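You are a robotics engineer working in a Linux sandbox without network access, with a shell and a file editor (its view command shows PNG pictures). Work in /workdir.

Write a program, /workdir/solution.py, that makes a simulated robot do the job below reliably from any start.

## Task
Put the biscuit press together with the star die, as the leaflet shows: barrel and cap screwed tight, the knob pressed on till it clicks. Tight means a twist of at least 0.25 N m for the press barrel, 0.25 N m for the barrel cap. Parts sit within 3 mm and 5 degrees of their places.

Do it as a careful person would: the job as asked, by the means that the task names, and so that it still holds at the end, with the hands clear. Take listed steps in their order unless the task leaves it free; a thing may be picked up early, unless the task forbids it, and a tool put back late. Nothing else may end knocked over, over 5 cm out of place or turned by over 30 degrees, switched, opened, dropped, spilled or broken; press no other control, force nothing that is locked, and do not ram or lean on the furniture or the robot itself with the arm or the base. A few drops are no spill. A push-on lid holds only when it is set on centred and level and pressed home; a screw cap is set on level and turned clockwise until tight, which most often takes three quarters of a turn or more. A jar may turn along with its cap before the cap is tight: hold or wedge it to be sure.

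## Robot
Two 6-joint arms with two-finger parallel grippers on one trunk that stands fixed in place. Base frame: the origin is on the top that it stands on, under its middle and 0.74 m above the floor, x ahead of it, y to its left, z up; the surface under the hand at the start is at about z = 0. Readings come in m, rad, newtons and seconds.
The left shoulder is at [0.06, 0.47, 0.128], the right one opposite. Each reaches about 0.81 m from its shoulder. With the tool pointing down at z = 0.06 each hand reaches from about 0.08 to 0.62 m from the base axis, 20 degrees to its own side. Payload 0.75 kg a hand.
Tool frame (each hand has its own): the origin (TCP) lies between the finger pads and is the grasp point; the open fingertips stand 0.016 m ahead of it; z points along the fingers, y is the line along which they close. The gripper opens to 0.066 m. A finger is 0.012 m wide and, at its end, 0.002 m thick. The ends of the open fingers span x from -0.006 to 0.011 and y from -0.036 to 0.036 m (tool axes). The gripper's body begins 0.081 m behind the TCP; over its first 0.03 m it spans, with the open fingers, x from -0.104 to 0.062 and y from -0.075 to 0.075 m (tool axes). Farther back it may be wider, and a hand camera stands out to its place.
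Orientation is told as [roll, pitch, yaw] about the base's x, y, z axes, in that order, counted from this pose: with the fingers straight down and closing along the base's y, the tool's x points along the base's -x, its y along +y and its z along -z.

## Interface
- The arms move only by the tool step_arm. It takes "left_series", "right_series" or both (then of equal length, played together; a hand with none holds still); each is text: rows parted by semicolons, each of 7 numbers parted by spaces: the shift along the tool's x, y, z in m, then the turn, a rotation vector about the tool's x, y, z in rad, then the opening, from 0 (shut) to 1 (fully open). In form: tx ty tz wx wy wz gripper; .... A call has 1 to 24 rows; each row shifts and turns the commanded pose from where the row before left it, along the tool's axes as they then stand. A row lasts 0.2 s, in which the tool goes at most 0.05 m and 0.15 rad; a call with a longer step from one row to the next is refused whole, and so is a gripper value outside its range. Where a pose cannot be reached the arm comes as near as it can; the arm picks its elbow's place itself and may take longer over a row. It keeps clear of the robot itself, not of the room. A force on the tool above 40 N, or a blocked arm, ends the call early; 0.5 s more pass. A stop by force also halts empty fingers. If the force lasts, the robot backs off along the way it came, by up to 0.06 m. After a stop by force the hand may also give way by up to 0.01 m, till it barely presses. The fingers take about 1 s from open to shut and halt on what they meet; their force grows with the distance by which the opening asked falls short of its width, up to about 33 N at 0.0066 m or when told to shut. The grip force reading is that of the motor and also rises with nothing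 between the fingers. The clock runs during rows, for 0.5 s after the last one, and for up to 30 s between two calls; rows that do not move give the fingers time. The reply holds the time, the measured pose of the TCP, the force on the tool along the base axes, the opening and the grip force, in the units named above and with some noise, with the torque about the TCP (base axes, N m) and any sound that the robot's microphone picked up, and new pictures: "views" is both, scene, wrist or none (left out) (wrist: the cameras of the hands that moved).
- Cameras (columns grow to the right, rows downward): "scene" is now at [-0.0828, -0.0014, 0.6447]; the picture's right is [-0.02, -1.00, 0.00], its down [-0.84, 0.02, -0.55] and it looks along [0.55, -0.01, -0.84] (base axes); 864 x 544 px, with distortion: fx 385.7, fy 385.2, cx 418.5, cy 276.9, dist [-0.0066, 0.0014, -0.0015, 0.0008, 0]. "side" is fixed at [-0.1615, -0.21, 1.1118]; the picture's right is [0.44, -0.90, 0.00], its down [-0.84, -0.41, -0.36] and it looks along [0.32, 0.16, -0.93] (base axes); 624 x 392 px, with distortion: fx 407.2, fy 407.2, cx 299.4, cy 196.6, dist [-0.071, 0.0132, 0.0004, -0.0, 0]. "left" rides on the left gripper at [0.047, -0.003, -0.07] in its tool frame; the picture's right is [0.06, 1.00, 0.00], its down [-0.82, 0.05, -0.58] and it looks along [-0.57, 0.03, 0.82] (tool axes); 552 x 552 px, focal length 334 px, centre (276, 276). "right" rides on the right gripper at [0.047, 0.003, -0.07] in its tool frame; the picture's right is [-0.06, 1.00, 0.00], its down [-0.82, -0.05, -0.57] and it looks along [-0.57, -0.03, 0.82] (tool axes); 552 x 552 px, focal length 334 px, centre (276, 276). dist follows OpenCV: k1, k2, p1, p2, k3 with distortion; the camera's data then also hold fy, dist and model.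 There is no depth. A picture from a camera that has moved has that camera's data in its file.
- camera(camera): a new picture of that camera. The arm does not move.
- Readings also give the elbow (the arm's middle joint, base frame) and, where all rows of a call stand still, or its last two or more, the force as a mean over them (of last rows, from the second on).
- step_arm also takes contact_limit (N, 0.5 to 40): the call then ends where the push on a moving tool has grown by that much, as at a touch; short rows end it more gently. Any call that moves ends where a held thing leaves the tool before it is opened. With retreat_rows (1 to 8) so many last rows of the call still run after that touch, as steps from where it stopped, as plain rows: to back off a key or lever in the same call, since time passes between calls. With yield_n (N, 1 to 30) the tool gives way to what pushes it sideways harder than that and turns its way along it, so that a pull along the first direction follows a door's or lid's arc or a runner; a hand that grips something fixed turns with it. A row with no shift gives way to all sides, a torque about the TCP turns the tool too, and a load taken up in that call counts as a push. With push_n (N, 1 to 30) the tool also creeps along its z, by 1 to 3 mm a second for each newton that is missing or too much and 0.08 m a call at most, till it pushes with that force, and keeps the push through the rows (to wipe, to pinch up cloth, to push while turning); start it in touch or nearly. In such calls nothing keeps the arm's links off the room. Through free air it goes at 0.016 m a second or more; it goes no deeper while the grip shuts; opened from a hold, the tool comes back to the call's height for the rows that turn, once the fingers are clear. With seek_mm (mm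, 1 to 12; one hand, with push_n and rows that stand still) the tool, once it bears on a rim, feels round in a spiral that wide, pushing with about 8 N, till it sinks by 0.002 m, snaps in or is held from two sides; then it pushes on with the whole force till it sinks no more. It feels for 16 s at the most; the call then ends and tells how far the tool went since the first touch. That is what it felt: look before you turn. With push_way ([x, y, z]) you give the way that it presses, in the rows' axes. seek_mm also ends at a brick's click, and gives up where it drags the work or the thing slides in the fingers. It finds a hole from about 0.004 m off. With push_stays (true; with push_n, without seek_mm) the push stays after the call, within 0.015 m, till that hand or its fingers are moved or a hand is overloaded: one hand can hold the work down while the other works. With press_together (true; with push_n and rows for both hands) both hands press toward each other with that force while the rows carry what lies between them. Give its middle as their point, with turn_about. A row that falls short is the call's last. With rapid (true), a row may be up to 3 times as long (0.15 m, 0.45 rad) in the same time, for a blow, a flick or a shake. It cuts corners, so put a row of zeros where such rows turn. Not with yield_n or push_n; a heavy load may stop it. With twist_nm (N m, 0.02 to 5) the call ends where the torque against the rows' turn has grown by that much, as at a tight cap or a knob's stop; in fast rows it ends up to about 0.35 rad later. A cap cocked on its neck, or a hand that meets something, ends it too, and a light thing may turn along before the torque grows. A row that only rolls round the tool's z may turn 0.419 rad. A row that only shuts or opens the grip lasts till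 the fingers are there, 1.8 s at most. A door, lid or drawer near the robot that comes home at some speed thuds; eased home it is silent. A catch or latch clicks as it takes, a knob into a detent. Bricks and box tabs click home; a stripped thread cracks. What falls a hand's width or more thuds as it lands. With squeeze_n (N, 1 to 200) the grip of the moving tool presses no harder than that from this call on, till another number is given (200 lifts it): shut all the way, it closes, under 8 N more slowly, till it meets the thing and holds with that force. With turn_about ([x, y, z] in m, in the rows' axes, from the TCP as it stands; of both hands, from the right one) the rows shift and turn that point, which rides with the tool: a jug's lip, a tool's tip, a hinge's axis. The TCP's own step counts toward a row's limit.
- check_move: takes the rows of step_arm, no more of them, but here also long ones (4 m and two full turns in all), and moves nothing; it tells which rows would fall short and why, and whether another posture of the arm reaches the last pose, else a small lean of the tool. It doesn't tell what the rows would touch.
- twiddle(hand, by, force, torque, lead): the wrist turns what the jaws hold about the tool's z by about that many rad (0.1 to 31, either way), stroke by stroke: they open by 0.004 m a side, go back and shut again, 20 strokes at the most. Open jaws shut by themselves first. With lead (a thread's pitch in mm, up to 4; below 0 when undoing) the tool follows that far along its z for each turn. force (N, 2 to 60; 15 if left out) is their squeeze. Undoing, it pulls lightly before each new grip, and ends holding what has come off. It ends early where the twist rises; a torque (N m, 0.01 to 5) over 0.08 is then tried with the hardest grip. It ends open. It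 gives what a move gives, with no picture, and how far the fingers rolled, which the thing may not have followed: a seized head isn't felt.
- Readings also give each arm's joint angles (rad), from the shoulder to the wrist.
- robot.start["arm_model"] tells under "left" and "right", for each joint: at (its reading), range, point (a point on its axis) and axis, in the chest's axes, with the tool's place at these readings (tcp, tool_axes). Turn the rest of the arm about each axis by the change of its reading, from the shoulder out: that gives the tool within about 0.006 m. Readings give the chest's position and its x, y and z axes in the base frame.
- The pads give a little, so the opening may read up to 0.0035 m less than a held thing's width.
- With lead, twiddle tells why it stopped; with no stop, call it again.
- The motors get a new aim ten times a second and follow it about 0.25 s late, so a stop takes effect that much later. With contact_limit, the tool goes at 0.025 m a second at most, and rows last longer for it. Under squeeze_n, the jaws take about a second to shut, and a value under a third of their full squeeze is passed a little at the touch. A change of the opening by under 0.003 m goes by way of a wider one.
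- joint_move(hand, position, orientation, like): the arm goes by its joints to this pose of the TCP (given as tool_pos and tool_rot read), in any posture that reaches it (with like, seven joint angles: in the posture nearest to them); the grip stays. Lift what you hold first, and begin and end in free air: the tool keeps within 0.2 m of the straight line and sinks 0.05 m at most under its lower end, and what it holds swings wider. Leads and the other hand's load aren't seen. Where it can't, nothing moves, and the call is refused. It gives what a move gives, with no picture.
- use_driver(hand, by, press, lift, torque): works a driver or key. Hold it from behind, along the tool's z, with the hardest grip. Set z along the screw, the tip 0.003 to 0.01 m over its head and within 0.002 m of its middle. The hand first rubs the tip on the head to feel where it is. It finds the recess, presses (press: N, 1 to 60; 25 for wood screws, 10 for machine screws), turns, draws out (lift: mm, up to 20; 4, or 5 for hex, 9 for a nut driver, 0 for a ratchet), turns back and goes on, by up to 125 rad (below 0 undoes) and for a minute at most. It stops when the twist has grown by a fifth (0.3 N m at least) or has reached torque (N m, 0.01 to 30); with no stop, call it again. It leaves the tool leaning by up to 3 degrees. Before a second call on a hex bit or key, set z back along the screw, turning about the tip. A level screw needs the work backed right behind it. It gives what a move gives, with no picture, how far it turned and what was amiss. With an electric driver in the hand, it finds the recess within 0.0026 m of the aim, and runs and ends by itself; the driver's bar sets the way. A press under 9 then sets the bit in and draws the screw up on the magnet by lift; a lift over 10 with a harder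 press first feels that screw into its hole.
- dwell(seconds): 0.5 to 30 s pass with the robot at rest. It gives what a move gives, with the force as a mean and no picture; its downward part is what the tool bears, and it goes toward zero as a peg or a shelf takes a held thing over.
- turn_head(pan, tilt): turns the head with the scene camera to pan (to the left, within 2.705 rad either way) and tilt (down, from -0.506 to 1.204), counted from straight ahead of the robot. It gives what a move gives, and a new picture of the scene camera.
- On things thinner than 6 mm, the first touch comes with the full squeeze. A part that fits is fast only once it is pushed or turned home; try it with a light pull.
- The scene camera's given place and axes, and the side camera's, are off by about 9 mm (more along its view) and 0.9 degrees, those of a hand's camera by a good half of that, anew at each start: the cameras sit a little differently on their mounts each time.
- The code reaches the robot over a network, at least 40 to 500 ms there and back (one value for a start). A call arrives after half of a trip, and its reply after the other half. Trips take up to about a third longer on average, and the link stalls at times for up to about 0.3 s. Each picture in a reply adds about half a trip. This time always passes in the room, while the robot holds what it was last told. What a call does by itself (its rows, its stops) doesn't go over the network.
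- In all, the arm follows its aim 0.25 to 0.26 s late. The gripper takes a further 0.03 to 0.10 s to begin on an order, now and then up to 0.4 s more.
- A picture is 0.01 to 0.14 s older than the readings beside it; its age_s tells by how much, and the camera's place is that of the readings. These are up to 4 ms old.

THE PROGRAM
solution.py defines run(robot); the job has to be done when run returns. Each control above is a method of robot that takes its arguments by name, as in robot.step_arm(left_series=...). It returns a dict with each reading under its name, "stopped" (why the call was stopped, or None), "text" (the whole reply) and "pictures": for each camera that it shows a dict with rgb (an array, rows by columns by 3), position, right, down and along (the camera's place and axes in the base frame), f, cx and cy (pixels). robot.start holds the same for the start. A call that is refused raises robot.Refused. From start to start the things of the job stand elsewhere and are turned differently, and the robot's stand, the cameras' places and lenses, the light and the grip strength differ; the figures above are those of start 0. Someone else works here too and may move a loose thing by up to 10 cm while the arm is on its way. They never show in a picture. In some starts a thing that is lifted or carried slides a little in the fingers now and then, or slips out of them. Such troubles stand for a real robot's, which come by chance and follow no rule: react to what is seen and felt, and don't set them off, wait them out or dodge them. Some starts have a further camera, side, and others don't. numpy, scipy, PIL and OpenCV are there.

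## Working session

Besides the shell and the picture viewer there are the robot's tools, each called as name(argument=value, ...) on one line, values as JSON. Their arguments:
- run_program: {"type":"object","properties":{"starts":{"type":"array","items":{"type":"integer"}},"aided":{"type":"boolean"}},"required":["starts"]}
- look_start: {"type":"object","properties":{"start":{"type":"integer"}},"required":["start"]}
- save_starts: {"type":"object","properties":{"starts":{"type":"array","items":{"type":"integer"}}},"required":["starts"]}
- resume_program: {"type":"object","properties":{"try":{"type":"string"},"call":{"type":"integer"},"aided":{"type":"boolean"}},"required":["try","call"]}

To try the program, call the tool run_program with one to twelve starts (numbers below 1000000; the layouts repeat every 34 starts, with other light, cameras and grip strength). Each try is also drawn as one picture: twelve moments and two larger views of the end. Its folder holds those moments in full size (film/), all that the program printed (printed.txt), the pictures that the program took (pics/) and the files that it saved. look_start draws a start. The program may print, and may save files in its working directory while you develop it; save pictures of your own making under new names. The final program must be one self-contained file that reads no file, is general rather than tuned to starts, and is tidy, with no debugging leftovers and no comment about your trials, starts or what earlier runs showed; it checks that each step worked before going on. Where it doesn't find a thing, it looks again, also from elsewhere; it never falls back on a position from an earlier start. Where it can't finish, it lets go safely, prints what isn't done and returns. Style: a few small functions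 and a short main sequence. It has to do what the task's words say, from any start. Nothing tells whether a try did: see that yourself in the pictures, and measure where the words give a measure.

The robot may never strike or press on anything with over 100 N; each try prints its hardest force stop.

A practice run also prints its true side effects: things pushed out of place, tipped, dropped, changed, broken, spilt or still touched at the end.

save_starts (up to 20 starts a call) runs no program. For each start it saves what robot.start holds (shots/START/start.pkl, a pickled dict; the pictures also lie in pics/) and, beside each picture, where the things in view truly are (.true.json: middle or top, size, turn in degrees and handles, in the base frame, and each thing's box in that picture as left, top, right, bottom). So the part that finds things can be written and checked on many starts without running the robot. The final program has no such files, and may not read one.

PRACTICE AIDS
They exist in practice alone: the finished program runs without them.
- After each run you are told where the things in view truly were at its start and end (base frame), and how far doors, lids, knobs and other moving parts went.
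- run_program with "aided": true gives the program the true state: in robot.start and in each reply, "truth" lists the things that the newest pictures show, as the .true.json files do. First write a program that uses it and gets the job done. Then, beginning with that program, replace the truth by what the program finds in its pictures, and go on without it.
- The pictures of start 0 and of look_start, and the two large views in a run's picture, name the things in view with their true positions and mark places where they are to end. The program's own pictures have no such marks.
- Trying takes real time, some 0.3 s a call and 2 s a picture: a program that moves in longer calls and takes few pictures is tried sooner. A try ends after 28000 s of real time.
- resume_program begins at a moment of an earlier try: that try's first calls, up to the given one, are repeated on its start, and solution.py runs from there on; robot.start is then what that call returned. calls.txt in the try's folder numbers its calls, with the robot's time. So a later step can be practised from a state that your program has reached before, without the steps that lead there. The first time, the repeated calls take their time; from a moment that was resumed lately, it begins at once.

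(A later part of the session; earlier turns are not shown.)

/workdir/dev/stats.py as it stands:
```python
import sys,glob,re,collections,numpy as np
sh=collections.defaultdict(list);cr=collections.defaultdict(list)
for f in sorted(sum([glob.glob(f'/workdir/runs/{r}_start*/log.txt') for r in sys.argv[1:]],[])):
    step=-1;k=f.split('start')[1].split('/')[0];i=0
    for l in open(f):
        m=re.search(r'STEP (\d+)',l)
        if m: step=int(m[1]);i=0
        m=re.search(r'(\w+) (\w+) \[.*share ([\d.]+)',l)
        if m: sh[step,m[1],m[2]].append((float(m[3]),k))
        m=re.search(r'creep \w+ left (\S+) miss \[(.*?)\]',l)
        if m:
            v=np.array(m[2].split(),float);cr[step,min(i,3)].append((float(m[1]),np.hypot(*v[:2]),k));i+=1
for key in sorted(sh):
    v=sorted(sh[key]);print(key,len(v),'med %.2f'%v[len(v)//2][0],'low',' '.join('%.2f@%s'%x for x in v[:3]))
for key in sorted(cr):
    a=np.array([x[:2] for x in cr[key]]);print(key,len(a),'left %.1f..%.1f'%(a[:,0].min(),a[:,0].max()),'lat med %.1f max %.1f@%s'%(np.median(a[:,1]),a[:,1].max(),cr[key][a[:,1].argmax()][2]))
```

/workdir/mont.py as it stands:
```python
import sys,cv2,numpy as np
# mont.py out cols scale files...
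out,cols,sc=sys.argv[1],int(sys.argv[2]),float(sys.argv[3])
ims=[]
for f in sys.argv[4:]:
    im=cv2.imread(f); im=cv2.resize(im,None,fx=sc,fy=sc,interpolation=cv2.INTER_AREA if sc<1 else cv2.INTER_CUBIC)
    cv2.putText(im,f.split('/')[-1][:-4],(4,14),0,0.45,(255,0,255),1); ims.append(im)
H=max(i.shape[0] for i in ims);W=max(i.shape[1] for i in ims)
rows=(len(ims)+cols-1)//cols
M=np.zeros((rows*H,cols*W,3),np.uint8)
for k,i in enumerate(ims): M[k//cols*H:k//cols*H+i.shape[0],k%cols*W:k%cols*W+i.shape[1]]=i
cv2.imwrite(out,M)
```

```bash
cd /workdir && for k in 47 57 63 45 65 41; do echo == $k; grep "TROUBLE\|False\|SEEK\|REFUSED\|not there\|route m 0.00\|route m -\|thud\|left the\|slip\|share.* .* 0\." runs/040_start$k/log.txt | cut -c1-170 | head -20; done; python3 dev/stats.py 040
```

```text
== 47
 118  160     sight ring [306.8 -78.3   0.1] tilt [-0.8  0.3] moved [ 8.7 -8.6 -0.4] share 0.11 0.11 0.17
 118  160 !!!! TROUBLE the ring is not where it was expected ['attempt', 'place_ring', 'move', 'fetch', 'take_hold', 'sight']
 121  168    not there: ring 1
 173  226    not there: ring 11
 204  260     measure die [ 175.5 -288.5   58.2] tilt [1.7 1.1] moved [-0.2  0.2 -0.6] share 0.68 0.68 0.69
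== 57
 169  274    not there: cap 1
 221  352    not there: cap 11
 251  395     measure die [ 229.5 -186.6   52.4] tilt [0.3 0.7] moved [ 0.2  0.1 -0.5] share 0.68 0.68 0.70
 486  805     sight plunger [331.6 354.4  20.5] tilt [-3.6 57. ] moved [ 0.3 -0.5 -0.4] share 0.59 0.59 0.60
 598  963     measure grip [ 338.6 -160.7   49.1] tilt [1.7 0. ] moved [ 0.8 -0.  -0.6] share 0.60 0.60 0.65
 601  968     measure grip [140.5 -59.2 184. ] tilt [0.3 3. ] moved [-0.  -0.1 -0.4] share 0.55 0.55 0.55
 605  976     measure grip [141.   29.6 196.2] tilt [-0.   1.6] moved [-0.  -0.2  0.2] share 0.56 0.56 0.55
 605  976     sight barrel [140.3   0.7   9.4] tilt [-0.1  0. ] moved [ 0.8  0.4 -0.1] share 0.63 0.63 0.63
 611  988     measure grip [140.8   1.5 181.4] tilt [0.2 0.1] moved [ 0.   0.3 -0.4] share 0.53 0.53 0.53
== 63
 538  712     measure grip [ 282.7 -162.1   50.5] tilt [1.5 1.6] moved [-0.1 -0.1  0.2] share 0.71 0.71 0.71
 544  722     measure grip [161.   36.5 197.6] tilt [0.1 0.9] moved [-0. -0.  0.] share 0.70 0.70 0.69
 548  728     sight barrel [160.    9.1   9. ] tilt [-0.  0.] moved [-0.2  1.7 -0. ] share 0.66 0.66 0.65
 554  737     measure grip [159.2   9.8 178.3] tilt [-0.   0.3] moved [ 0. -0.  0.] share 0.69 0.69 0.70
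 567  757     SEEK moved [  1.8   0.7 -16.9] F [-0.6  0.1  4.5]
 611  810     measure cap [149.5 225.3  50.4] tilt [ 0.4 -1.9] moved [-0.8 -0.2 -0.1] share 0.72 0.72 0.70
 618  821     measure cap [191.6  10.2 195.5] tilt [-0.  -0.9] moved [ 0.  -0.1 -0.1] share 0.72 0.72 0.71
 624  829     measure cap [161.6   7.2 181.8] tilt [-0.  0.] moved [0. 0. 0.] share 0.71 0.71 0.73
 643  862     SEEK moved [-4.7  0.7 -4.2] F [ 2.  -9.2  7.8]
 887 1200     measure sleeve [ 228.3 -349.5   43.5] tilt [0.9 0.8] moved [-0.3  0.3  0.2] share 0.72 0.72 0.72
 891 1206     measure sleeve [129.9 -21.5 195.9] tilt [0.5 0.4] moved [ 0.4 -0.2 -0.4] share 0.71 0.71 0.75
 894 1209     measure sleeve [188.1   9.1 194.8] tilt [0.5 0.4] moved [ 0.   0.  -0.1] share 0.68 0.68 0.74
1003 1328     sight cap [160.   11.5 110. ] tilt [-0.1  0.2] moved [ 1.6 -3.3  0. ] share 0.65 0.65 0.63
== 45
 174  265     sight ring [ 464.6 -264.8    0.2] tilt [-0.4 -0.1] moved [7.6 2.3 0.1] share 0.12 0.12 0.15
 174  265 !!!! TROUBLE the ring is not where it was expected ['attempt', 'place_ring', 'move', 'fetch', 'take_hold', 'sight']
 177  272    not there: ring 1
 227  334    not there: ring 11
 569  823     measure plunger [355.1 185.5  40. ] tilt [ 2.5 -0.7] moved [-3.6 -1.5  1.1] share 0.79 0.43 0.79
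 586  853     SEEK moved [  0.7   1.2 -77.9] F [ 0.6 -1.1  3.2]
 607  876     sight barrel [266.4   9.3   8.3] tilt [-0.1 -0. ] moved [ 7.4 11.2 -0.8] share 0.92 0.39 0.92
 639  917     measure grip [ 340.5 -211.4   50. ] tilt [2.1 0.8] moved [-0.   0.1  0. ] share 0.72 0.72 0.72
 643  923     measure grip [326.9   7.5 193.4] tilt [0.7 0.3] moved [ 0.   0.2 -0.4] share 0.71 0.71 0.71
 647  928     measure grip [268.7  10.8 177.7] tilt [1. 2.] moved [ 0.  0. -0.] share 0.71 0.71 0.71
 647  928     sight barrel [266.6   9.3   9.1] tilt [-0.1  0. ] moved [0.1 0.1 0.8] share 0.69 0.69 0.69
 653  939     measure grip [265.7   9.6 180.8] tilt [-0.2 -0.1] moved [-0.   0.1 -0.1] share 0.70 0.70 0.70
 723 1018     measure cap [163.3 186.4  40.5] tilt [-7.5 -1.8] moved [ 0.  -0.1  0.1] share 0.61 0.61 0.63
 729 1027     measure cap [324.2  39.2 195.4] tilt [ 0.6 -0.2] moved [ 0.1  0.2 -0.1] share 0.59 0.59 0.61
 732 1030     measure cap [268.1  66.9 183.5] tilt [ 1.6 -1.1] moved [ 0.2  0.2 -0.2] share 0.60 0.60 0.60
 739 1040     measure cap [264.7   7.3 176.5] tilt [ 0.3 -0. ] moved [-0.1 -0.5  0.7] share 0.65 0.65 0.65
1054 1472     sight knob [157.4  -2.    0.1] tilt [0.9 1. ] moved [-0.3 -0.8  0.1] share 0.68 0.68 0.72
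1073 1494     measure knob [155.2  -8.9  31.6] tilt [1.9 4.1] moved [-0.7 -2.4  0.9] share 0.79 0.63 0.79
1078 1502     measure knob [323.7   7.2 195.9] tilt [0.5 1. ] moved [ 0.2 -0.1 -0.2] share 0.71 0.71 0.76
1087 1513     measure knob [264.6  11.4 181.1] tilt [0.1 0.1] moved [ 0. -0. -0.] share 0.70 0.70 0.72
== 65
 342  453     measure barrel [132.1  37.2  45.8] tilt [ 0.2 -2.5] moved [ 3.3  1.5 -1.4] share 0.89 0.49 0.89
 548  756     measure grip [ 275.2 -166.1   49.8] tilt [1.5 1.1] moved [-0.6  0.3  0.2] share 0.64 0.64 0.62
 554  767     measure grip [162.1  41.6 195.5] tilt [ 0.3 -0.2] moved [ 0.  -0.  -0.1] share 0.58 0.58 0.58
 558  773     measure grip [159.8 -45.9 183.2] tilt [0.7 1.4] moved [ 0.1  0.2 -0.6] share 0.61 0.61 0.62
 558  773     sight barrel [160.5  12.3   8.4] tilt [-0.2  0. ] moved [-0.5  0.9  0. ] share 0.58 0.58 0.58
 564  784     measure grip [159.8  13.9 172.2] tilt [0.  1.5] moved [ 0.  -0.2  0.5] share 0.59 0.59 0.59
 570  792     measure grip [161.8  13.8 177.9] tilt [-0.2  0.1] moved [-0.  0.  0.] share 0.58 0.58 0.57
 638  870     measure cap [109.2 283.4  45.7] tilt [-8.4 -0.9] moved [ 0.2 -0.5 -0.5] share 0.58 0.58 0.59
 642  878     measure cap [219.2  43.5 195.8] tilt [-0.1 -1.3] moved [-0.  -0.1 -0.1] share 0.56 0.56 0.60
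 645  881     measure cap [162.5  70.6 186.5] tilt [ 0.4 -3.2] moved [ 0.1 -0.1 -0.3] share 0.58 0.58 0.61
 652  890     measure cap [160.6  10.5 179.2] tilt [-0.1 -0.4] moved [ 0.  -0.1  0.2] share 0.64 0.64 0.64
 672  926     SEEK moved [ 6.8  4.2 -4.9] F [-4.8  9.3  1.9]
 759 1047     sight cap [161.2  10.6 114.7] tilt [-0.2 -0.2] moved [-0.9 -0.7 -1.1] share 0.71 0.71 0.72
 796 1109     sight cap [161.2  10.9 113.3] tilt [-0.3 -0.2] moved [-0.1  0.4 -1.4] share 0.70 0.70 0.75
 917 1282     measure sleeve [  71.8 -274.7   42.6] tilt [-1.4  1.8] moved [-0.  -0.7 -0.2] share 0.63 0.63 0.65
 923 1291     measure sleeve [216.6  47.  195. ] tilt [0.5 0.4] moved [ 0.1 -0.4  0.2] share 0.66 0.66 0.66
 926 1294     measure sleeve [190.2 -11.2 180.2] tilt [1.3 2.1] moved [ 0.1 -0.2 -1.1] share 0.75 0.62 0.75
== 41
 494  612     measure grip [ 186.5 -164.2   54.3] tilt [1.  0.6] moved [ 0.2 -0.   0.2] share 0.71 0.71 0.72
 504  626     measure grip [179.2 -54.7 185.2] tilt [0.8 1.5] moved [ 0.   0.1 -0.3] share 0.67 0.67 0.67
 510  634     measure grip [179.9   3.1 175.1] tilt [0.3 0.9] moved [-0.  0. -0.] share 0.66 0.66 0.67
 579  704     measure cap [192.3 273.   49.4] tilt [ 0.6 -1.5] moved [-0.1 -0.3 -0.2] share 0.69 0.69 0.69
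 588  717     measure cap [179.  -26.9 194.9] tilt [-0.3 -2. ] moved [0.  0.2 0.3] share 0.69 0.69 0.70
 594  725     measure cap [179.    3.6 180.2] tilt [0.1 0. ] moved [ 0.  -0.1 -0.1] share 0.71 0.71 0.73
 612  756     SEEK moved [-5.7 -5.4 -5. ] F [  6.3 -11.   14.1]
 624  768     sight cap [168.6   0.7 116.8] tilt [-0. -0.] moved [-11.6  -1.3  -0.1] share 0.80 0.32 0.80
 639  790     beside barrel [168.4   1.    9.8] tilt [-0.1  0.1] moved [-11.8  -1.    0.4] share 0.93 0.43 0.93
 737  924     sight cap [168.4  -0.5 113.3] tilt [-0.3 -0. ] moved [-0.7  0.2 -1.7] share 0.70 0.70 0.74
 858 1083     measure sleeve [  23.  -174.3   37.3] tilt [-0.2  2.2] moved [ 0.1 -0.3 -0.6] share 0.62 0.62 0.65
 862 1088     measure sleeve [206.8 -30.7 195.9] tilt [0.5 0.8] moved [-0.  -0.1  0.6] share 0.72 0.72 0.73
 865 1090     sight plunger [166.9  -0.2   9.4] tilt [-0.2 -0.1] moved [-12.3  -1.3   0.1] share 0.90 0.51 0.90
 872 1098     measure sleeve [167.6  -0.4 182.6] tilt [0.2 0.1] moved [0.  0.1 0.1] share 0.67 0.67 0.69
 943 1168     sight plunger [172.5   2.1   9.6] tilt [-0.1  0. ] moved [1.3 0.5 0.1] share 0.55 0.55 0.62
 975 1199     sight cap [184.    2.  110.2] tilt [-0.5 -0.4] moved [11.7  0.6  0.4] share 0.86 0.45 0.86
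(0, 'measure', 'barrel') 4 med 0.76 low 0.54@62 0.61@62 0.76@45
(0, 'measure', 'ring') 12 med 0.83 low 0.76@62 0.80@45 0.80@45
(0, 'sight', 'barrel') 4 med 0.86 low 0.57@62 0.84@45 0.86@62
(0, 'sight', 'ring') 14 med 0.90 low 0.11@47 0.12@45 0.85@62
(1, 'measure', 'die') 33 med 0.79 low 0.68@47 0.68@57 0.73@65
(1, 'sight', 'die') 16 med 0.83 low 0.77@65 0.79@47 0.79@57
(1, 'sight', 'ring') 16 med 0.86 low 0.74@47 0.78@62 0.82@45
(2, 'measure', 'barrel') 29 med 0.87 low 0.80@45 0.81@65 0.82@45
(2, 'sight', 'barrel') 15 med 0.89 low 0.78@65 0.85@62 0.85@65
(2, 'sight', 'ring') 14 med 0.93 low 0.79@65 0.83@65 0.84@41
(3, 'beside', 'ring') 7 med 0.94 low 0.90@63 0.92@57 0.93@47
(3, 'measure', 'barrel') 15 med 0.83 low 0.73@62 0.75@57 0.76@41
(3, 'sight', 'barrel') 14 med 0.91 low 0.83@47 0.84@57 0.85@47
(3, 'sight', 'ring') 7 med 0.87 low 0.27@62 0.84@57 0.86@41
(4, 'measure', 'plunger') 24 med 0.92 low 0.77@57 0.78@57 0.78@57
(4, 'sight', 'barrel') 12 med 0.89 low 0.74@47 0.84@41 0.84@63
(4, 'sight', 'plunger') 11 med 0.93 low 0.59@57 0.86@63 0.89@57
(5, 'measure', 'grip') 21 med 0.67 low 0.53@57 0.55@57 0.56@57
(5, 'sight', 'barrel') 10 med 0.74 low 0.58@65 0.63@57 0.66@63
(5, 'sight', 'grip') 9 med 0.80 low 0.79@45 0.80@41 0.80@45
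(6, 'measure', 'cap') 16 med 0.69 low 0.56@65 0.58@65 0.58@65
(6, 'sight', 'cap') 12 med 0.81 low 0.78@45 0.78@45 0.79@41
(6, 'sight', 'plunger') 4 med 0.93 low 0.87@45 0.88@65 0.93@63
(7, 'beside', 'barrel') 4 med 0.92 low 0.89@45 0.91@63 0.92@65
(7, 'sight', 'cap') 24 med 0.76 low 0.70@41 0.70@65 0.71@65
(8, 'measure', 'sleeve') 16 med 0.74 low 0.62@41 0.63@65 0.66@65
(8, 'sight', 'cap') 4 med 0.86 low 0.79@41 0.82@63 0.86@65
(8, 'sight', 'plunger') 4 med 0.90 low 0.79@65 0.88@63 0.90@41
(8, 'sight', 'sleeve') 8 med 0.92 low 0.78@65 0.89@41 0.89@45
(9, 'measure', 'knob') 28 med 0.78 low 0.70@45 0.71@45 0.72@45
(9, 'sight', 'cap') 4 med 0.86 low 0.65@63 0.86@41 0.86@65
(9, 'sight', 'knob') 8 med 0.90 low 0.68@45 0.79@65 0.86@41
(9, 'sight', 'plunger') 8 med 0.89 low 0.55@41 0.77@65 0.79@63
(0, 0) 6 left -1.4..0.2 lat med 0.7 max 1.0@57
(0, 1) 6 left 1.3..2.6 lat med 0.5 max 1.2@57
(0, 2) 2 left -0.4..0.2 lat med 0.3 max 0.6@62
(0, 3) 2 left 1.4..1.9 lat med 0.7 max 0.8@62
(1, 0) 8 left -0.9..-0.0 lat med 0.5 max 0.6@65
(1, 1) 8 left -1.8..0.4 lat med 0.9 max 1.4@41
(2, 0) 8 left -1.6..0.4 lat med 0.5 max 1.9@66
(2, 1) 7 left -0.1..1.5 lat med 0.6 max 3.1@41
(3, 0) 7 left -2.0..0.2 lat med 0.4 max 1.3@62
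(3, 1) 7 left -2.8..-0.0 lat med 0.4 max 2.4@41
(3, 2) 7 left -1.2..-0.1 lat med 0.4 max 1.4@45
(3, 3) 15 left -1.6..2.9 lat med 0.5 max 1.5@65
(4, 0) 6 left -1.0..0.3 lat med 0.4 max 1.5@57
(4, 1) 6 left -0.8..10.2 lat med 0.3 max 3.2@45
(4, 2) 6 left 1.1..3.2 lat med 1.4 max 2.0@45
(5, 0) 5 left -1.1..-0.0 lat med 0.4 max 1.0@57
(5, 1) 5 left -1.8..6.5 lat med 0.6 max 0.9@63
(5, 2) 5 left -0.9..1.5 lat med 0.8 max 2.9@63
(6, 0) 4 left -1.8..-0.1 lat med 0.5 max 1.0@63
(6, 1) 4 left -1.2..0.1 lat med 0.4 max 0.5@41
(6, 2) 4 left 1.4..4.7 lat med 1.0 max 1.5@65
(7, 0) 4 left -2.5..0.4 lat med 1.2 max 2.6@41
(7, 1) 4 left -0.8..-0.1 lat med 0.5 max 0.7@45
(7, 2) 4 left -0.1..0.3 lat med 0.6 max 0.9@45
(7, 3) 8 left -1.1..0.3 lat med 0.5 max 0.6@63
(8, 0) 4 left -1.2..0.1 lat med 0.3 max 0.4@63
(8, 1) 4 left -2.1..0.3 lat med 0.5 max 0.6@45
(8, 2) 4 left -0.1..1.3 lat med 0.9 max 2.0@63
(9, 0) 4 left -1.5..0.3 lat med 0.5 max 1.8@45
(9, 1) 4 left -0.6..7.7 lat med 0.4 max 2.1@45
(9, 2) 4 left 1.0..7.7 lat med 2.0 max 2.1@45
(9, 3) 4 left -0.2..7.7 lat med 2.1 max 2.4@45
```

```bash
cd /workdir && for k in 41 65; do sed -n '/STEP 6/,/STEP 7/p' runs/040_start$k/log.txt | cut -c1-170; done; sed -n '/STEP 0/,/STEP 1/p' runs/040_start57/log.txt | cut -c1-150; grep -A3 "not there: cap 11" runs/040_start57/log.txt | cut -c1-150; python3 - <<'EOF'
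import cv2,numpy as np,glob
a=[cv2.imread(f) for f in ['runs/040_start41/o0588_plunge_sigh.jpg','runs/040_start65/o0645_plunge_sigh.jpg','runs/040_start41/o0594_cap_meas.jpg','runs/040_start65/o0652_cap_meas.jpg']]
cv2.imwrite('v/a.jpg',np.vstack([np.hstack([a[0],a[2]]),np.hstack([a[1],a[3]])]))
EOF
```

```text
 544  666 STEP 6 set the cap on cpu 102
 545  668 checkpoint call 545
 550  673   grasp cap left tilt 0 q [-1.  -0.1  2.4  0.   0.8  0.2]
 558  684     sight cap [195.7 269.2   8.6] tilt [-0.3  0.1] moved [-0.2  0.4  0.3] share 0.81 
 575  700     creep left left -1.8 miss [-0.2 -0.5  1.8] calls 12 F [ 1.9 -1.7  4.8] q [-1.  -0.1  2.4  0.   0.8  0.2]
 576  701     grip left w 55.1 gf 25.8 moved [-0.5  0.1 -0.4] F [ 2.2 -0.9  5.9]
 579  704     measure cap [192.3 273.   49.4] tilt [ 0.6 -1.5] moved [-0.1 -0.3 -0.2] share 0.69 0.69 0.69
 585  715     measure cap [121.5 -27.5 196.5] tilt [-0.3 -1.3] moved [0.1 0.2 0.4] share 0.73 
 588  717     measure cap [179.  -26.9 194.9] tilt [-0.3 -2. ] moved [0.  0.2 0.3] share 0.69 0.69 0.70
 588  717     sight plunger [180.1   2.2   9.3] tilt [-0.2 -0. ] moved [0.3 0.6 0. ] share 0.94 
 594  725     measure cap [179.    3.6 180.2] tilt [0.1 0. ] moved [ 0.  -0.1 -0.1] share 0.71 0.71 0.73
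 603  733     creep left left -0.9 miss [ 0.  -0.5  0.9] calls 9 F [ 1.1 -5.7  4.1] q [-1.3  0.5  1.2  0.   1.5  0.7]
 611  739     creep left left 4.1 miss [-0.4  0.4 -4.1] calls 8 F [  2.3 -12.4  13.2] q [-1.3  0.5  1.2  0.   1.4  0.7]
 612  756   ** step_arm ['the left tool went since the first touch: [-0.0058, -0.0053, -0.0049]']
 612  756     SEEK moved [-5.7 -5.4 -5. ] F [  6.3 -11.   14.1]
 613  757     ease 14.1 -> -2.3 dz -0.1
 614  759     grip left w 66.2 gf 0.0 moved [-0.1  0.2 -0.1] F [ 0.8 -2.8  1.2]
 615  760     route m 0.015 3 ends -1 17 inspect
 624  768     sight cap [168.6   0.7 116.8] tilt [-0. -0.] moved [-11.6  -1.3  -0.1] share 0.80 0.32 0.80
 624  768     sight cap [168.7   0.7 116.8] tilt [-0.3 -0. ] moved [ 0.  0. -0.] share 0.79 
 624  768    SITS cap True
 624  768 STEP 7 screw the cap tight cpu 116
 603  827 STEP 6 set the cap on cpu 117
 604  830 checkpoint call 604
 609  835   grasp cap left tilt -15 q [-1.2 -0.2  2.6 -0.1  0.8 -1. ]
 617  847     sight cap [111.7 278.6   4.6] tilt [-9.5  0.4] moved [-0.1 -0.8  0. ] share 0.87 
 634  866     creep left left -0.6 miss [-0.   0.3  0.6] calls 12 F [-0.3 -0.9  4.3] q [-1.2 -0.2  2.6 -0.1  0.8 -1. ]
 635  868     grip left w 55.1 gf 20.5 moved [ 0.2 -0.2 -0.7] F [ 0.4 -2.1 10.7]
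 638  870     measure cap [109.2 283.4  45.7] tilt [-8.4 -0.9] moved [ 0.2 -0.5 -0.5] share 0.58 0.58 0.59
 642  878     measure cap [219.2  43.5 195.8] tilt [-0.1 -1.3] moved [-0.  -0.1 -0.1] share 0.56 0.56 0.60
 645  881     measure cap [162.5  70.6 186.5] tilt [ 0.4 -3.2] moved [ 0.1 -0.1 -0.3] share 0.58 0.58 0.61
 645  881     sight plunger [161.   11.4   9. ] tilt [ 0.1 -0. ] moved [ 0.9 -0.3  0.1] share 0.88 
 652  890     measure cap [160.6  10.5 179.2] tilt [-0.1 -0.4] moved [ 0.  -0.1  0.2] share 0.64 0.64 0.64
 663  901     creep left left -0.3 miss [-0.4  0.2  0.3] calls 11 F [-0.1 -1.4  4. ] q [-1.3  0.3  1.5 -0.2  1.2 -2.1]
 671  909     creep left left 4.0 miss [-0.7  1.3 -4. ] calls 8 F [ 2.5 -5.2 12. ] q [-1.3  0.3  1.5 -0.2  1.1 -2.1]
 672  926   ** step_arm ['the left tool went since the first touch: [0.0071, 0.0042, -0.005]']
 672  926     SEEK moved [ 6.8  4.2 -4.9] F [-4.8  9.3  1.9]
 673  927     grip left w 65.7 gf 0.0 moved [ 3.1  1.  -3.6] F [-3.5  7.6 -1.5]
 674  929     route m 0.015 3 ends -3 43 inspect
 683  939     sight cap [163.   11.6 115.4] tilt [-0. -0.] moved [ 2.6 -0.3  0.1] share 0.85 
 683  939     sight cap [163.1  11.7 115.4] tilt [-0.1 -0.2] moved [0.  0.  0.2] share 0.86 
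 683  939    SITS cap True
 683  939 STEP 7 screw the cap tight cpu 127
 106  153 STEP 0 stand the ring cpu 100
 107  184 checkpoint call 107
 108  184   grasp ring left tilt 0 q [-1.   0.6  1.4 -0.   1.1  1. ]
 116  199     sight ring [314.7  57.6   1.5] tilt [-0.2 -0.1] moved [-0.6 -0.1  1.2] share 0.87 
 131  220     creep left left 0.2 miss [ 0.9 -0.5 -0.2] calls 10 F [-0.6  2.2  2. ] q [-1.   0.6  1.4 -0.   1.2  1. ]
 132  221     grip left w 54.9 gf 28.6 moved [ 0.4 -0.7 -0.1] F [-3.7  5.   1.9]
 135  225     measure ring [310.6  63.   29. ] tilt [ 1.3 -2.1] moved [-0.7 -0.  -0.3] share 0.87 
 143  238     measure ring [129.5 -18.7  24.1] tilt [0.2 0. ] moved [ 0.2  0.  -0.2] share 0.88 
 153  251     creep left left 2.2 miss [-0.1  1.2 -2.2] calls 10 F [-0.6 -0.3 11.6] q [-1.4  0.6  1.4 -0.   1.1 -1.8]
 154  252     ease 11.6 -> 2.9 dz -0.0
 155  254     grip left w 65.8 gf 0.1 moved [-0.2  2.  -1.2] F [-1.3  7.8  0.6]
 156  255     route m 0.015 2 ends -5 11 inspect
 164  265     sight ring [129.6 -19.    0.7] tilt [-0.2  0.1] moved [-0.4  1.9 -0.1] share 0.90 
 167  272 STEP 1 lay the star die in cpu 108
 221  352    not there: cap 11
 221  352    search cap [259.   78.2   0.6] tilt [-0.3 -0.6]
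 221  352   grasp die right tilt 0 q [ 1.   0.1  2.1 -0.1  0.9 -0.6]
 230  367     sight die [ 231.6 -182.1   16.2] tilt [-0.6 -1.2] moved [0.3 0.1 0.1] share 0.84 
```

View /workdir/v/a.jpg

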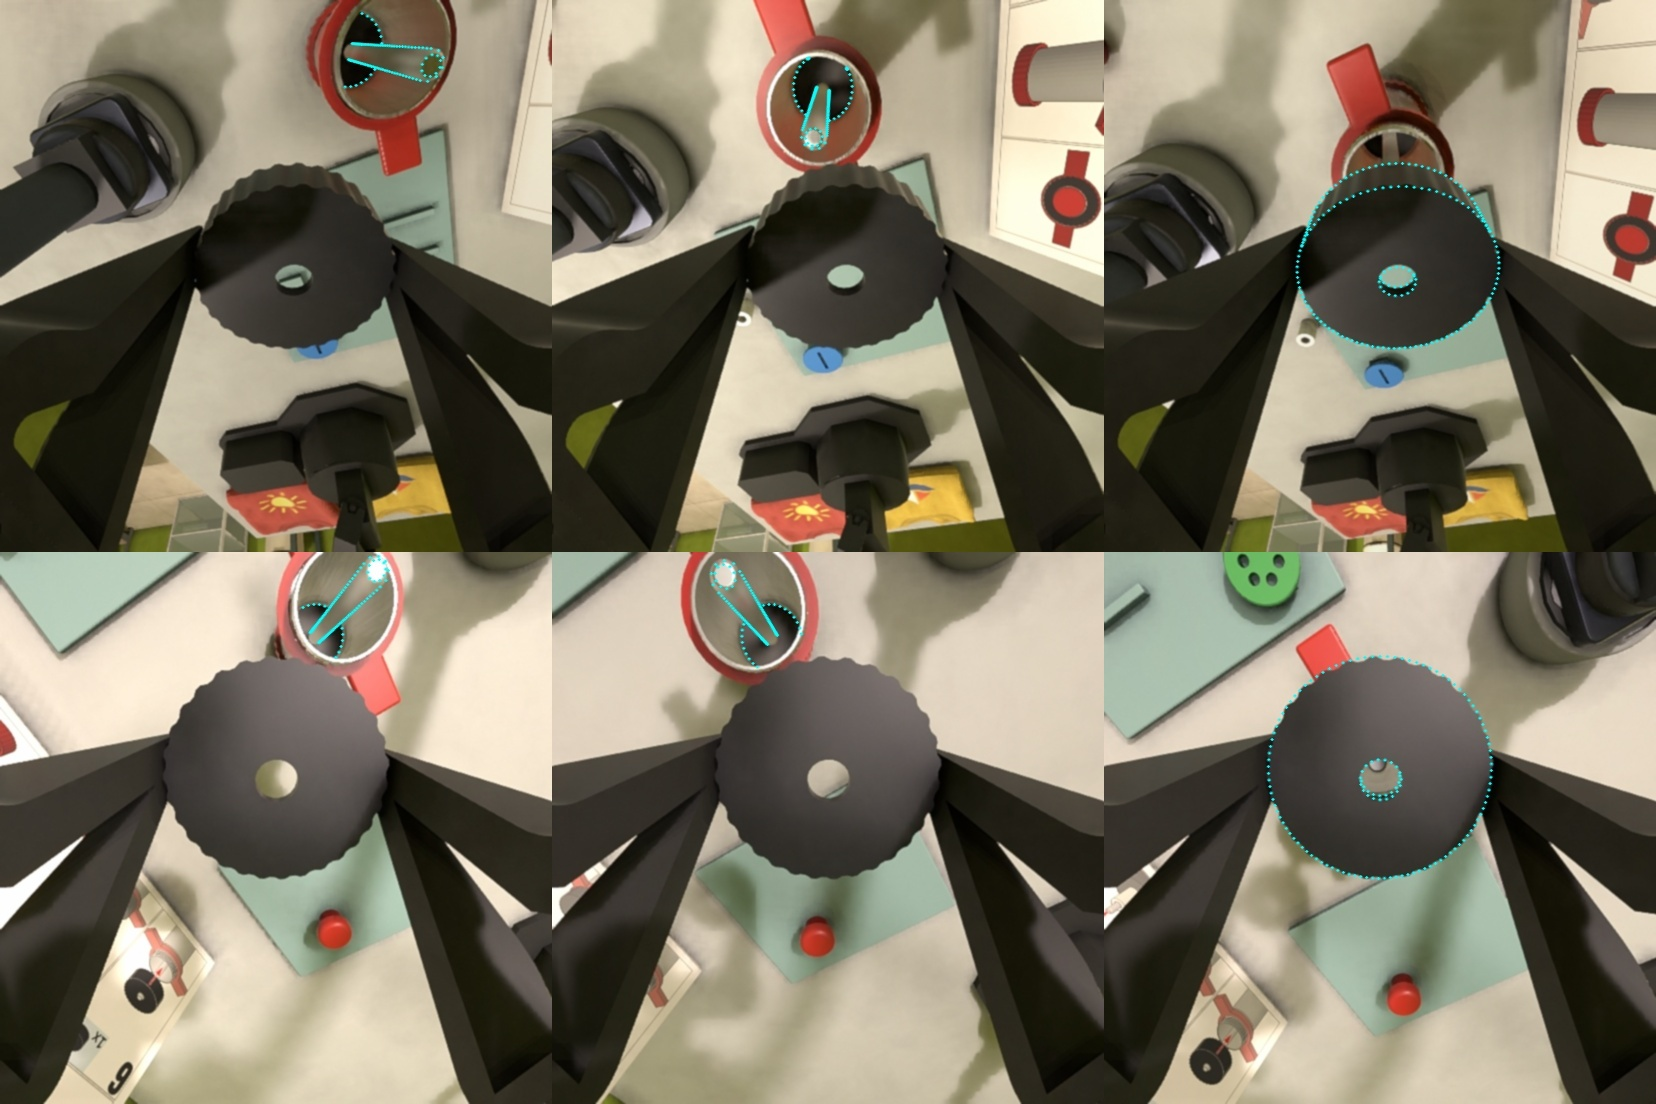

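```bash
cd /workdir && sed -n '/STEP 4/,/STEP 5/p;/STEP 9/,$p' runs/040_start45/log.txt | cut -c1-170;  sed -n '/STEP 5/,/STEP 6/p' runs/040_start63/log.txt | cut -c1-170; sed -n '/STEP 2/,/STEP 4/p' runs/040_start41/log.txt | grep -v "j5" | cut -c1-170
```

```text
 537  781 STEP 4 put the plunger in cpu 112
 538  784 checkpoint call 538
 541  787   grasp plunger left tilt -30 q [-0.5  0.1  1.9 -0.5  1.1 -1.8]
 548  799     sight plunger [363.3 183.5   8.3] tilt [-0.   0.1] moved [ 0.3  0.6 -0.4] share 0.95 
 565  819     creep left left -0.8 miss [-0.1 -0.   0.8] calls 12 F [2.3 0.2 5.3] q [-0.5  0.1  1.9 -0.5  1.1 -1.8]
 566  820     grip left w 7.8 gf 32.9 moved [-0.3 -0.5 -0.5] F [ 1.4 -0.7  6. ]
 569  823     measure plunger [355.1 185.5  40. ] tilt [ 2.5 -0.7] moved [-3.6 -1.5  1.1] share 0.79 0.43 0.79
 572  828     measure plunger [228.8  88.8 138. ] tilt [ 1.6 -1.4] moved [ 0.2 -0.4  0.1] share 0.80 
 575  831     measure plunger [287.   58.1 149.7] tilt [0.7 0.2] moved [-0.1 -0.3  0.1] share 0.83 
 575  831     sight barrel [259.1  -2.    9.1] tilt [-0.1  0.1] moved [0.1 0.5 0.3] share 0.97 
 581  839     measure plunger [258.8  -3.5 129.6] tilt [ 0.2 -0.5] moved [ 0.2 -0.  -0.2] share 0.80 
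 585  843     creep left left 10.2 miss [  0.5   3.2 -10.2] calls 4 F [  5.1 -11.7  13.2] q [-1.   0.3  1.1 -0.4  1.4 -2.2]
 586  853   ** step_arm ['the left tool went since the first touch: [0.0009, 0.0013, -0.078]']
 586  853     SEEK moved [  0.7   1.2 -77.9] F [ 0.6 -1.1  3.2]
 595  862     creep left left 3.2 miss [ 0.2  2.  -3.2] calls 9 F [ 4.1 -3.7  9.8] q [-1.   0.3  1.5 -0.4  1.1 -2.1]
 597  864     ease 9.8 -> -0.5 dz 0.1
 598  866     grip left w 22.0 gf 0.2 moved [-0.2  0.4 -0. ] F [-1.4  0.7 -1.2]
 607  876     sight barrel [266.4   9.3   8.3] tilt [-0.1 -0. ] moved [ 7.4 11.2 -0.8] share 0.92 0.39 0.92
 607  876     sight plunger [265.7  10.    8.5] tilt [ 0. -0.] moved [-0.6  0.6  0.2] share 0.91 
 607  876    SITS plunger True
 607  876 STEP 5 put the finger grip on cpu 124
1040 1452 STEP 9 press the knob on cpu 161
1041 1454 checkpoint call 1041
1044 1458   grasp knob right tilt 30 q [ 1.5  0.4  1.8 -0.6  0.8  1.4]
1054 1472     sight knob [157.4  -2.    0.1] tilt [0.9 1. ] moved [-0.3 -0.8  0.1] share 0.68 0.68 0.72
1069 1490     creep right left -0.2 miss [-1.3  1.2  0.2] calls 10 F [ 0.8 -1.8  3. ] q [ 1.5  0.4  1.8 -0.6  0.8  1.4]
1070 1491     grip right w 31.8 gf 32.8 moved [-0.3 -0.5 -0.6] F [ 1.  -5.3  1.9]
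1073 1494     measure knob [155.2  -8.9  31.6] tilt [1.9 4.1] moved [-0.7 -2.4  0.9] share 0.79 0.63 0.79
1078 1502     measure knob [323.7   7.2 195.9] tilt [0.5 1. ] moved [ 0.2 -0.1 -0.2] share 0.71 0.71 0.76
1081 1505     measure knob [267.5   9.9 179.5] tilt [1.4 2.8] moved [ 0.  -0.1  0.1] share 0.72 
1081 1505     sight plunger [264.8   9.7   9. ] tilt [0.1 0.1] moved [ 0.2 -0.2  0.1] share 0.89 
1087 1513     measure knob [264.6  11.4 181.1] tilt [0.1 0.1] moved [ 0. -0. -0.] share 0.70 0.70 0.72
1093 1519     creep right left 7.7 miss [-0.8 -1.9 -7.7] calls 6 F [ 2.7  5.9 11.9] q [ 1.1  0.2  1.5  0.3  1.  -0.6]
1097 1523     measure knob [206.9   9.7 181.2] tilt [1.2 2.6] moved [ 0. -0.  0.] share 0.79 
1100 1526     measure knob [263.5   6.4 193.6] tilt [0.4 1.2] moved [ 0. -0. -0.] share 0.74 
1100 1526     sight plunger [265.1   9.5   9.3] tilt [0.  0.2] moved [ 0.3 -0.1  0.3] share 0.91 
1106 1533     measure knob [266.3   9.9 181.4] tilt [0.2 0.2] moved [-0.   0.1 -0. ] share 0.72 0.72 0.73
1112 1540     creep right left 7.7 miss [ 0.6 -2.  -7.7] calls 6 F [ 3.4  4.8 10.3] q [ 1.1  0.2  1.5  0.3  1.  -0.6]
1116 1544     measure knob [206.9  10.3 181.2] tilt [0.9 2.3] moved [0. 0. 0.] share 0.78 
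1119 1547     measure knob [263.5   7.  194.3] tilt [0.3 1.2] moved [ 0. -0. -0.] share 0.73 
1119 1547     sight plunger [265.   10.4   9.2] tilt [0.  0.1] moved [-0.1  0.8 -0.1] share 0.89 
1125 1554     measure knob [268.2   9.9 180.3] tilt [-0.  -0.1] moved [ 0.  0. -0.] share 0.72 
1130 1559     creep right left 7.6 miss [-0.4 -1.9 -7.6] calls 5 F [ 5.7  6.7 13. ] q [ 1.1  0.2  1.5  0.3  1.  -0.6]
1134 1564     measure knob [207.2   9.6 181.6] tilt [0.9 2.7] moved [ 0. -0.  0.] share 0.77 
1137 1567     measure knob [263.2   6.9 194.2] tilt [0.4 1.3] moved [-0.   0.1 -0.1] share 0.73 
1137 1567     sight plunger [265.   10.2   9.3] tilt [0.  0.1] moved [ 0.  -0.2  0.1] share 0.84 
1143 1574     measure knob [264.5  11.9 180.6] tilt [-0.1 -0.1] moved [-0.  0. -0.] share 0.75 
1149 1580     creep right left 7.7 miss [-0.4 -2.2 -7.7] calls 6 F [ 2.3  4.  11. ] q [ 1.1  0.2  1.5  0.3  1.  -0.6]
1153 1585     measure knob [323.6   6.5 194. ] tilt [0.4 1.3] moved [-0. -0.  0.] share 0.76 
1156 1588     measure knob [267.5   9.9 180. ] tilt [1.3 2.6] moved [-0.  -0.1  0. ] share 0.78 
1156 1588     sight plunger [265.4  10.3   9.6] tilt [-0.   0.2] moved [0.3 0.2 0.3] share 0.90 
1162 1595     measure knob [264.3  10.7 180.5] tilt [-0.1  0.1] moved [ 0.   0.1 -0.1] share 0.77 
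1170 1603     creep right left -0.2 miss [-0.4  0.4  0.2] calls 8 F [2.  2.2 3.9] q [ 1.1  0.2  1.5  0.3  1.  -0.6]
1174 1607   ** step_arm ['heard: snap']
1176 1609     creep right left 1.0 miss [-0.1 -2.4 -1. ] calls 6 F [ 3.7  7.6 12. ] q [ 1.1  0.2  1.5  0.3  1.  -0.6]
1178 1611     ease 12.0 -> 1.2 dz -0.1
1179 1612     grip right w 45.6 gf 0.1 moved [-0.7 -1.4 -0.5] F [-1.6 -0.4 -0.2]
1187 1621     sight cap [265.4  12.4 110. ] tilt [-0.1  0.4] moved [-0.1  2.5  0.2] share 0.88 
1187 1621     sight knob [264.1  12.4 152.7] tilt [ 0.5 -0.1] moved [-1.2 -0.1 -0.3] share 0.89 
1187 1621    SITS knob True
1189 1625 END cpu 175
 504  674 STEP 5 put the finger grip on cpu 110
 505  676 checkpoint call 505
 509  680   grasp grip right tilt 0 q [ 0.9  0.3  1.9 -0.   1.  -0.7]
 517  690     sight grip [ 285.7 -157.1   16.2] tilt [-0.  0.] moved [0.1 0.  0.1] share 0.84 
 534  708     creep right left -0.9 miss [-0.   0.3  0.9] calls 12 F [0.9 2.3 4.4] q [ 0.9  0.3  1.9 -0.   1.  -0.7]
 535  710     grip right w 59.0 gf 33.0 moved [ 0.1  0.  -0.2] F [ 1.5  3.2 11.4]
 538  712     measure grip [ 282.7 -162.1   50.5] tilt [1.5 1.6] moved [-0.1 -0.1  0.2] share 0.71 0.71 0.71
 544  722     measure grip [161.   36.5 197.6] tilt [0.1 0.9] moved [-0. -0.  0.] share 0.70 0.70 0.69
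 548  728     measure grip [159.8 -50.3 184.3] tilt [0.5 2.8] moved [-0.  0. -0.] share 0.72 
 548  728     sight barrel [160.    9.1   9. ] tilt [-0.  0.] moved [-0.2  1.7 -0. ] share 0.66 0.66 0.65
 554  737     measure grip [159.2   9.8 178.3] tilt [-0.   0.3] moved [ 0. -0.  0.] share 0.69 0.69 0.70
 566  750     creep right left 6.5 miss [-0.3 -0.8 -6.5] calls 12 F [ 1.9  7.3 13.5] q [ 1.4  0.5  1.2 -0.   1.5 -0.3]
 567  757   ** step_arm ['the right tool went since the first touch: [0.0018, 0.0003, -0.0168]', 'stopped in row 3 (right hand): it sank and bears again, or is held from 
 567  757     SEEK moved [  1.8   0.7 -16.9] F [-0.6  0.1  4.5]
 567  757     creep right left -0.9 miss [-2.4 -1.6  0.9] calls 0 F [-0.6  0.1  4.5] q [ 1.4  0.5  1.3 -0.   1.4 -0.2]
 568  758     ease 4.5 -> -2.3 dz 0.1
 569  759     grip right w 65.7 gf 0.0 moved [ 0.3 -0.1  0.2] F [-0.4 -1.3 -1.2]
 576  767     sight barrel [161.1   9.2   9. ] tilt [-0.1  0.1] moved [ 1.1  0.2 -0. ] share 0.90 
 576  767     sight grip [161.7   9.7 103.3] tilt [-0.   0.4] moved [ 0.5  0.5 -0.7] share 0.83 
 576  767    SITS grip True
 576  767 STEP 6 set the cap on cpu 124
 179  213 STEP 2 set the barrel in cpu 59
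 180  215 checkpoint call 180
 186  221   grasp barrel left tilt -15 q [-1.8 -0.3  2.4 -0.3  1.1 -1.4]
 196  234     sight barrel [-37.1 269.7  -0.6] tilt [-0.2  0.1] moved [ 0.1  0.2 -0.5] share 0.88 
 212  249     creep left left 0.2 miss [ 0.3 -1.  -0.2] calls 11 F [ 0.3 -1.1  5.1] q [-1.8 -0.3  2.4 -0.3  1.1 -1.4]
 213  250     grip left w 51.8 gf 25.9 moved [-0.5  0.1 -0.5] F [ 2.2 -0.1  8.9]
 216  253     measure barrel [-35.5 275.3  42.4] tilt [-0.5 -1. ] moved [-0.2  0.4  0.3] share 0.91 
 220  258     measure barrel [243.8  46.   48.2] tilt [ 0.3 -1. ] moved [0.1 0.1 0.1] share 0.89 
 223  261     measure barrel [155.7  75.9  41.4] tilt [ 0.9 -2.2] moved [-0. -0.  0.] share 0.88 
 223  261     sight ring [186.3  12.3   0.2] tilt [-0. -0.] moved [-0.4  0.4  0. ] share 0.95 
 230  268     measure barrel [188.2  10.8  37.2] tilt [0.1 0.3] moved [-0. -0.  0.] share 0.91 
 240  277     creep left left 1.5 miss [ 1.3  2.8 -1.5] calls 10 F [ 3.1 -8.5 14. ] q [-1.2  0.4  1.5 -0.3  1.2 -1.9]
 243  279     ease 14.0 -> 0.6 dz 0.1
 244  280     grip left w 65.9 gf 0.1 moved [ 0.6  1.7 -0.1] F [-1.2  2.1 -1.3]
 253  290     sight ring [185.7  14.4   0.3] tilt [-0. -0.] moved [-0.6  2.1  0.1] share 0.84 
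 253  290     sight barrel [186.1  14.7  16. ] tilt [-0.4 -0.1] moved [0.  0.1 0.7] share 0.92 
 253  290    SITS barrel True
 253  290 STEP 3 screw the barrel tight cpu 67
 254  291 checkpoint call 254
 258  296   worker left [40. 40. 80.] [ 0.3  1.  -0.2]
 268  310     sight barrel [185.9  14.6  15.2] tilt [-0.3  0. ] moved [-0.2  0.  -0.8] share 0.87 
 284  325     creep left left -2.0 miss [ 0.1 -0.4  2. ] calls 11 F [-1.6  3.8  1.8] q [-1.3  0.4  1.4  0.   1.4 -2.7]
 285  327     grip left w 51.6 gf 26.5 moved [ 0.6 -1.   0. ] F [-1.9  4.7  0. ]
 289  338     ease 11.0 -> 2.1 dz -0.2
 292  341     measure barrel [186.7  18.1  51.1] tilt [-0.  -1.9] moved [ 1.7 -0.7 -0.8] share 0.86 
 307  365     beside ring [225.3  55.4  76.9] tilt [-0.2 -0.3] moved [0.9 0.7 1. ] share 0.94 
 322  378     creep right left -2.8 miss [-0.9 -2.2  2.4] calls 15 F [-2.2 -8.   2.7] q [ 1.3  0.5  2.1 -0.2 -0.8  0.1]
 323  379     grip right w 55.5 gf 25.2 moved [-0.   1.   0.3] F [-1.1 -8.2  2.9]
 329  400     grip right w 66.0 gf 0.1 moved [-1.5  0.2 -0.9] F [-0.4 -1.5  0.7]
 331  407     creep left left -1.0 miss [-0.2  0.   1. ] calls 0 F [ 1.  -1.4 -0.4] q [-1.2  0.3  1.3  0.   1.5 -2.7]
 332  408     grip right w 55.0 gf 26.0 moved [0.  0.3 0.9] F [-0.4 -1.   0.1]
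 338  430     grip right w 65.9 gf 0.1 moved [ 0.4 -0.1  0.6] F [0.6 1.2 2.5]
 340  436     creep left left 0.3 miss [ 0.6 -0.1 -0.3] calls 0 F [ 1.9 -5.   1.1] q [-1.2  0.3  1.3  0.   1.5 -2.7]
 341  438     grip right w 55.0 gf 26.4 moved [-0.5  0.1 -0.3] F [-1.  -1.6 -0.3]
 345  455   ** step_arm ['stopped in row 18 (left hand): the torque grew by the amount asked; the commanded pose is now the measured one']
 348  458     grip right w 66.0 gf 0.0 moved [-0.1 -0.   0.3] F [1.3 1.4 1.2]
 360  477     measure barrel [180.2  -1.8  33.1] tilt [0.5 1.1] moved [ 0.9 -0.1  0.7] share 0.76 
 368  484     creep left left 2.9 miss [ 0.7  0.1 -2.9] calls 8 F [ 0.5 -5.9  7.9] q [-1.3  0.5  1.3  0.   1.3  1.4]
 369  485     ease 7.9 -> -2.1 dz -0.0
 370  487     grip left w 63.4 gf 0.1 moved [ 0.1  0.6 -0.1] F [ 2.4 -4.6  2. ]
 371  488     route m 0.015 2 ends -2 33 inspect
 378  495     sight ring [179.3   1.8   1.4] tilt [0.6 1.1] moved [0.2 1.3 0. ] share 0.86 
 378  495     sight barrel [179.8   2.    9.5] tilt [-0.3  0. ] moved [-0.2 -0.8 -0.4] share 0.91 
 378  495    SITS barrel True
 378  495 STEP 4 put the plunger in cpu 81
```

```bash
cd /workdir && sed -n '/STEP 0/,/STEP 1/p' runs/040_start47/log.txt | cut -c1-150 | head -12; ls runs/040_start57/pics/*.png | sed -n 27,37p; python3 mont.py v/a.png 4 0.7 $(ls runs/040_start57/pics/*.png | sed -n 28,35p)
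```

```text
 108  116 STEP 0 stand the ring cpu 58
 109  147 checkpoint call 109
 110  147   grasp ring right tilt 0 q [ 1.   0.5  1.5 -0.   1.1 -2. ]
 118  160     sight ring [306.8 -78.3   0.1] tilt [-0.8  0.3] moved [ 8.7 -8.6 -0.4] share 0.11 0.11 0.17
 118  160 !!!! TROUBLE the ring is not where it was expected ['attempt', 'place_ring', 'move', 'fetch', 'take_hold', 'sight']
 121  168    not there: ring 1
 173  226    not there: ring 11
 173  226    search ring [226.6  -8.4   0.9] tilt [0.5 0. ]
 173  226 STEP 1 lay the star die in cpu 72
runs/040_start57/pics/109_right.png
runs/040_start57/pics/113_right.png
runs/040_start57/pics/117_right.png
runs/040_start57/pics/121_right.png
runs/040_start57/pics/125_right.png
runs/040_start57/pics/132_scene.png
runs/040_start57/pics/138_left.png
runs/040_start57/pics/141_left.png
runs/040_start57/pics/162_left.png
runs/040_start57/pics/171_left.png
runs/040_start57/pics/190_left.png
```

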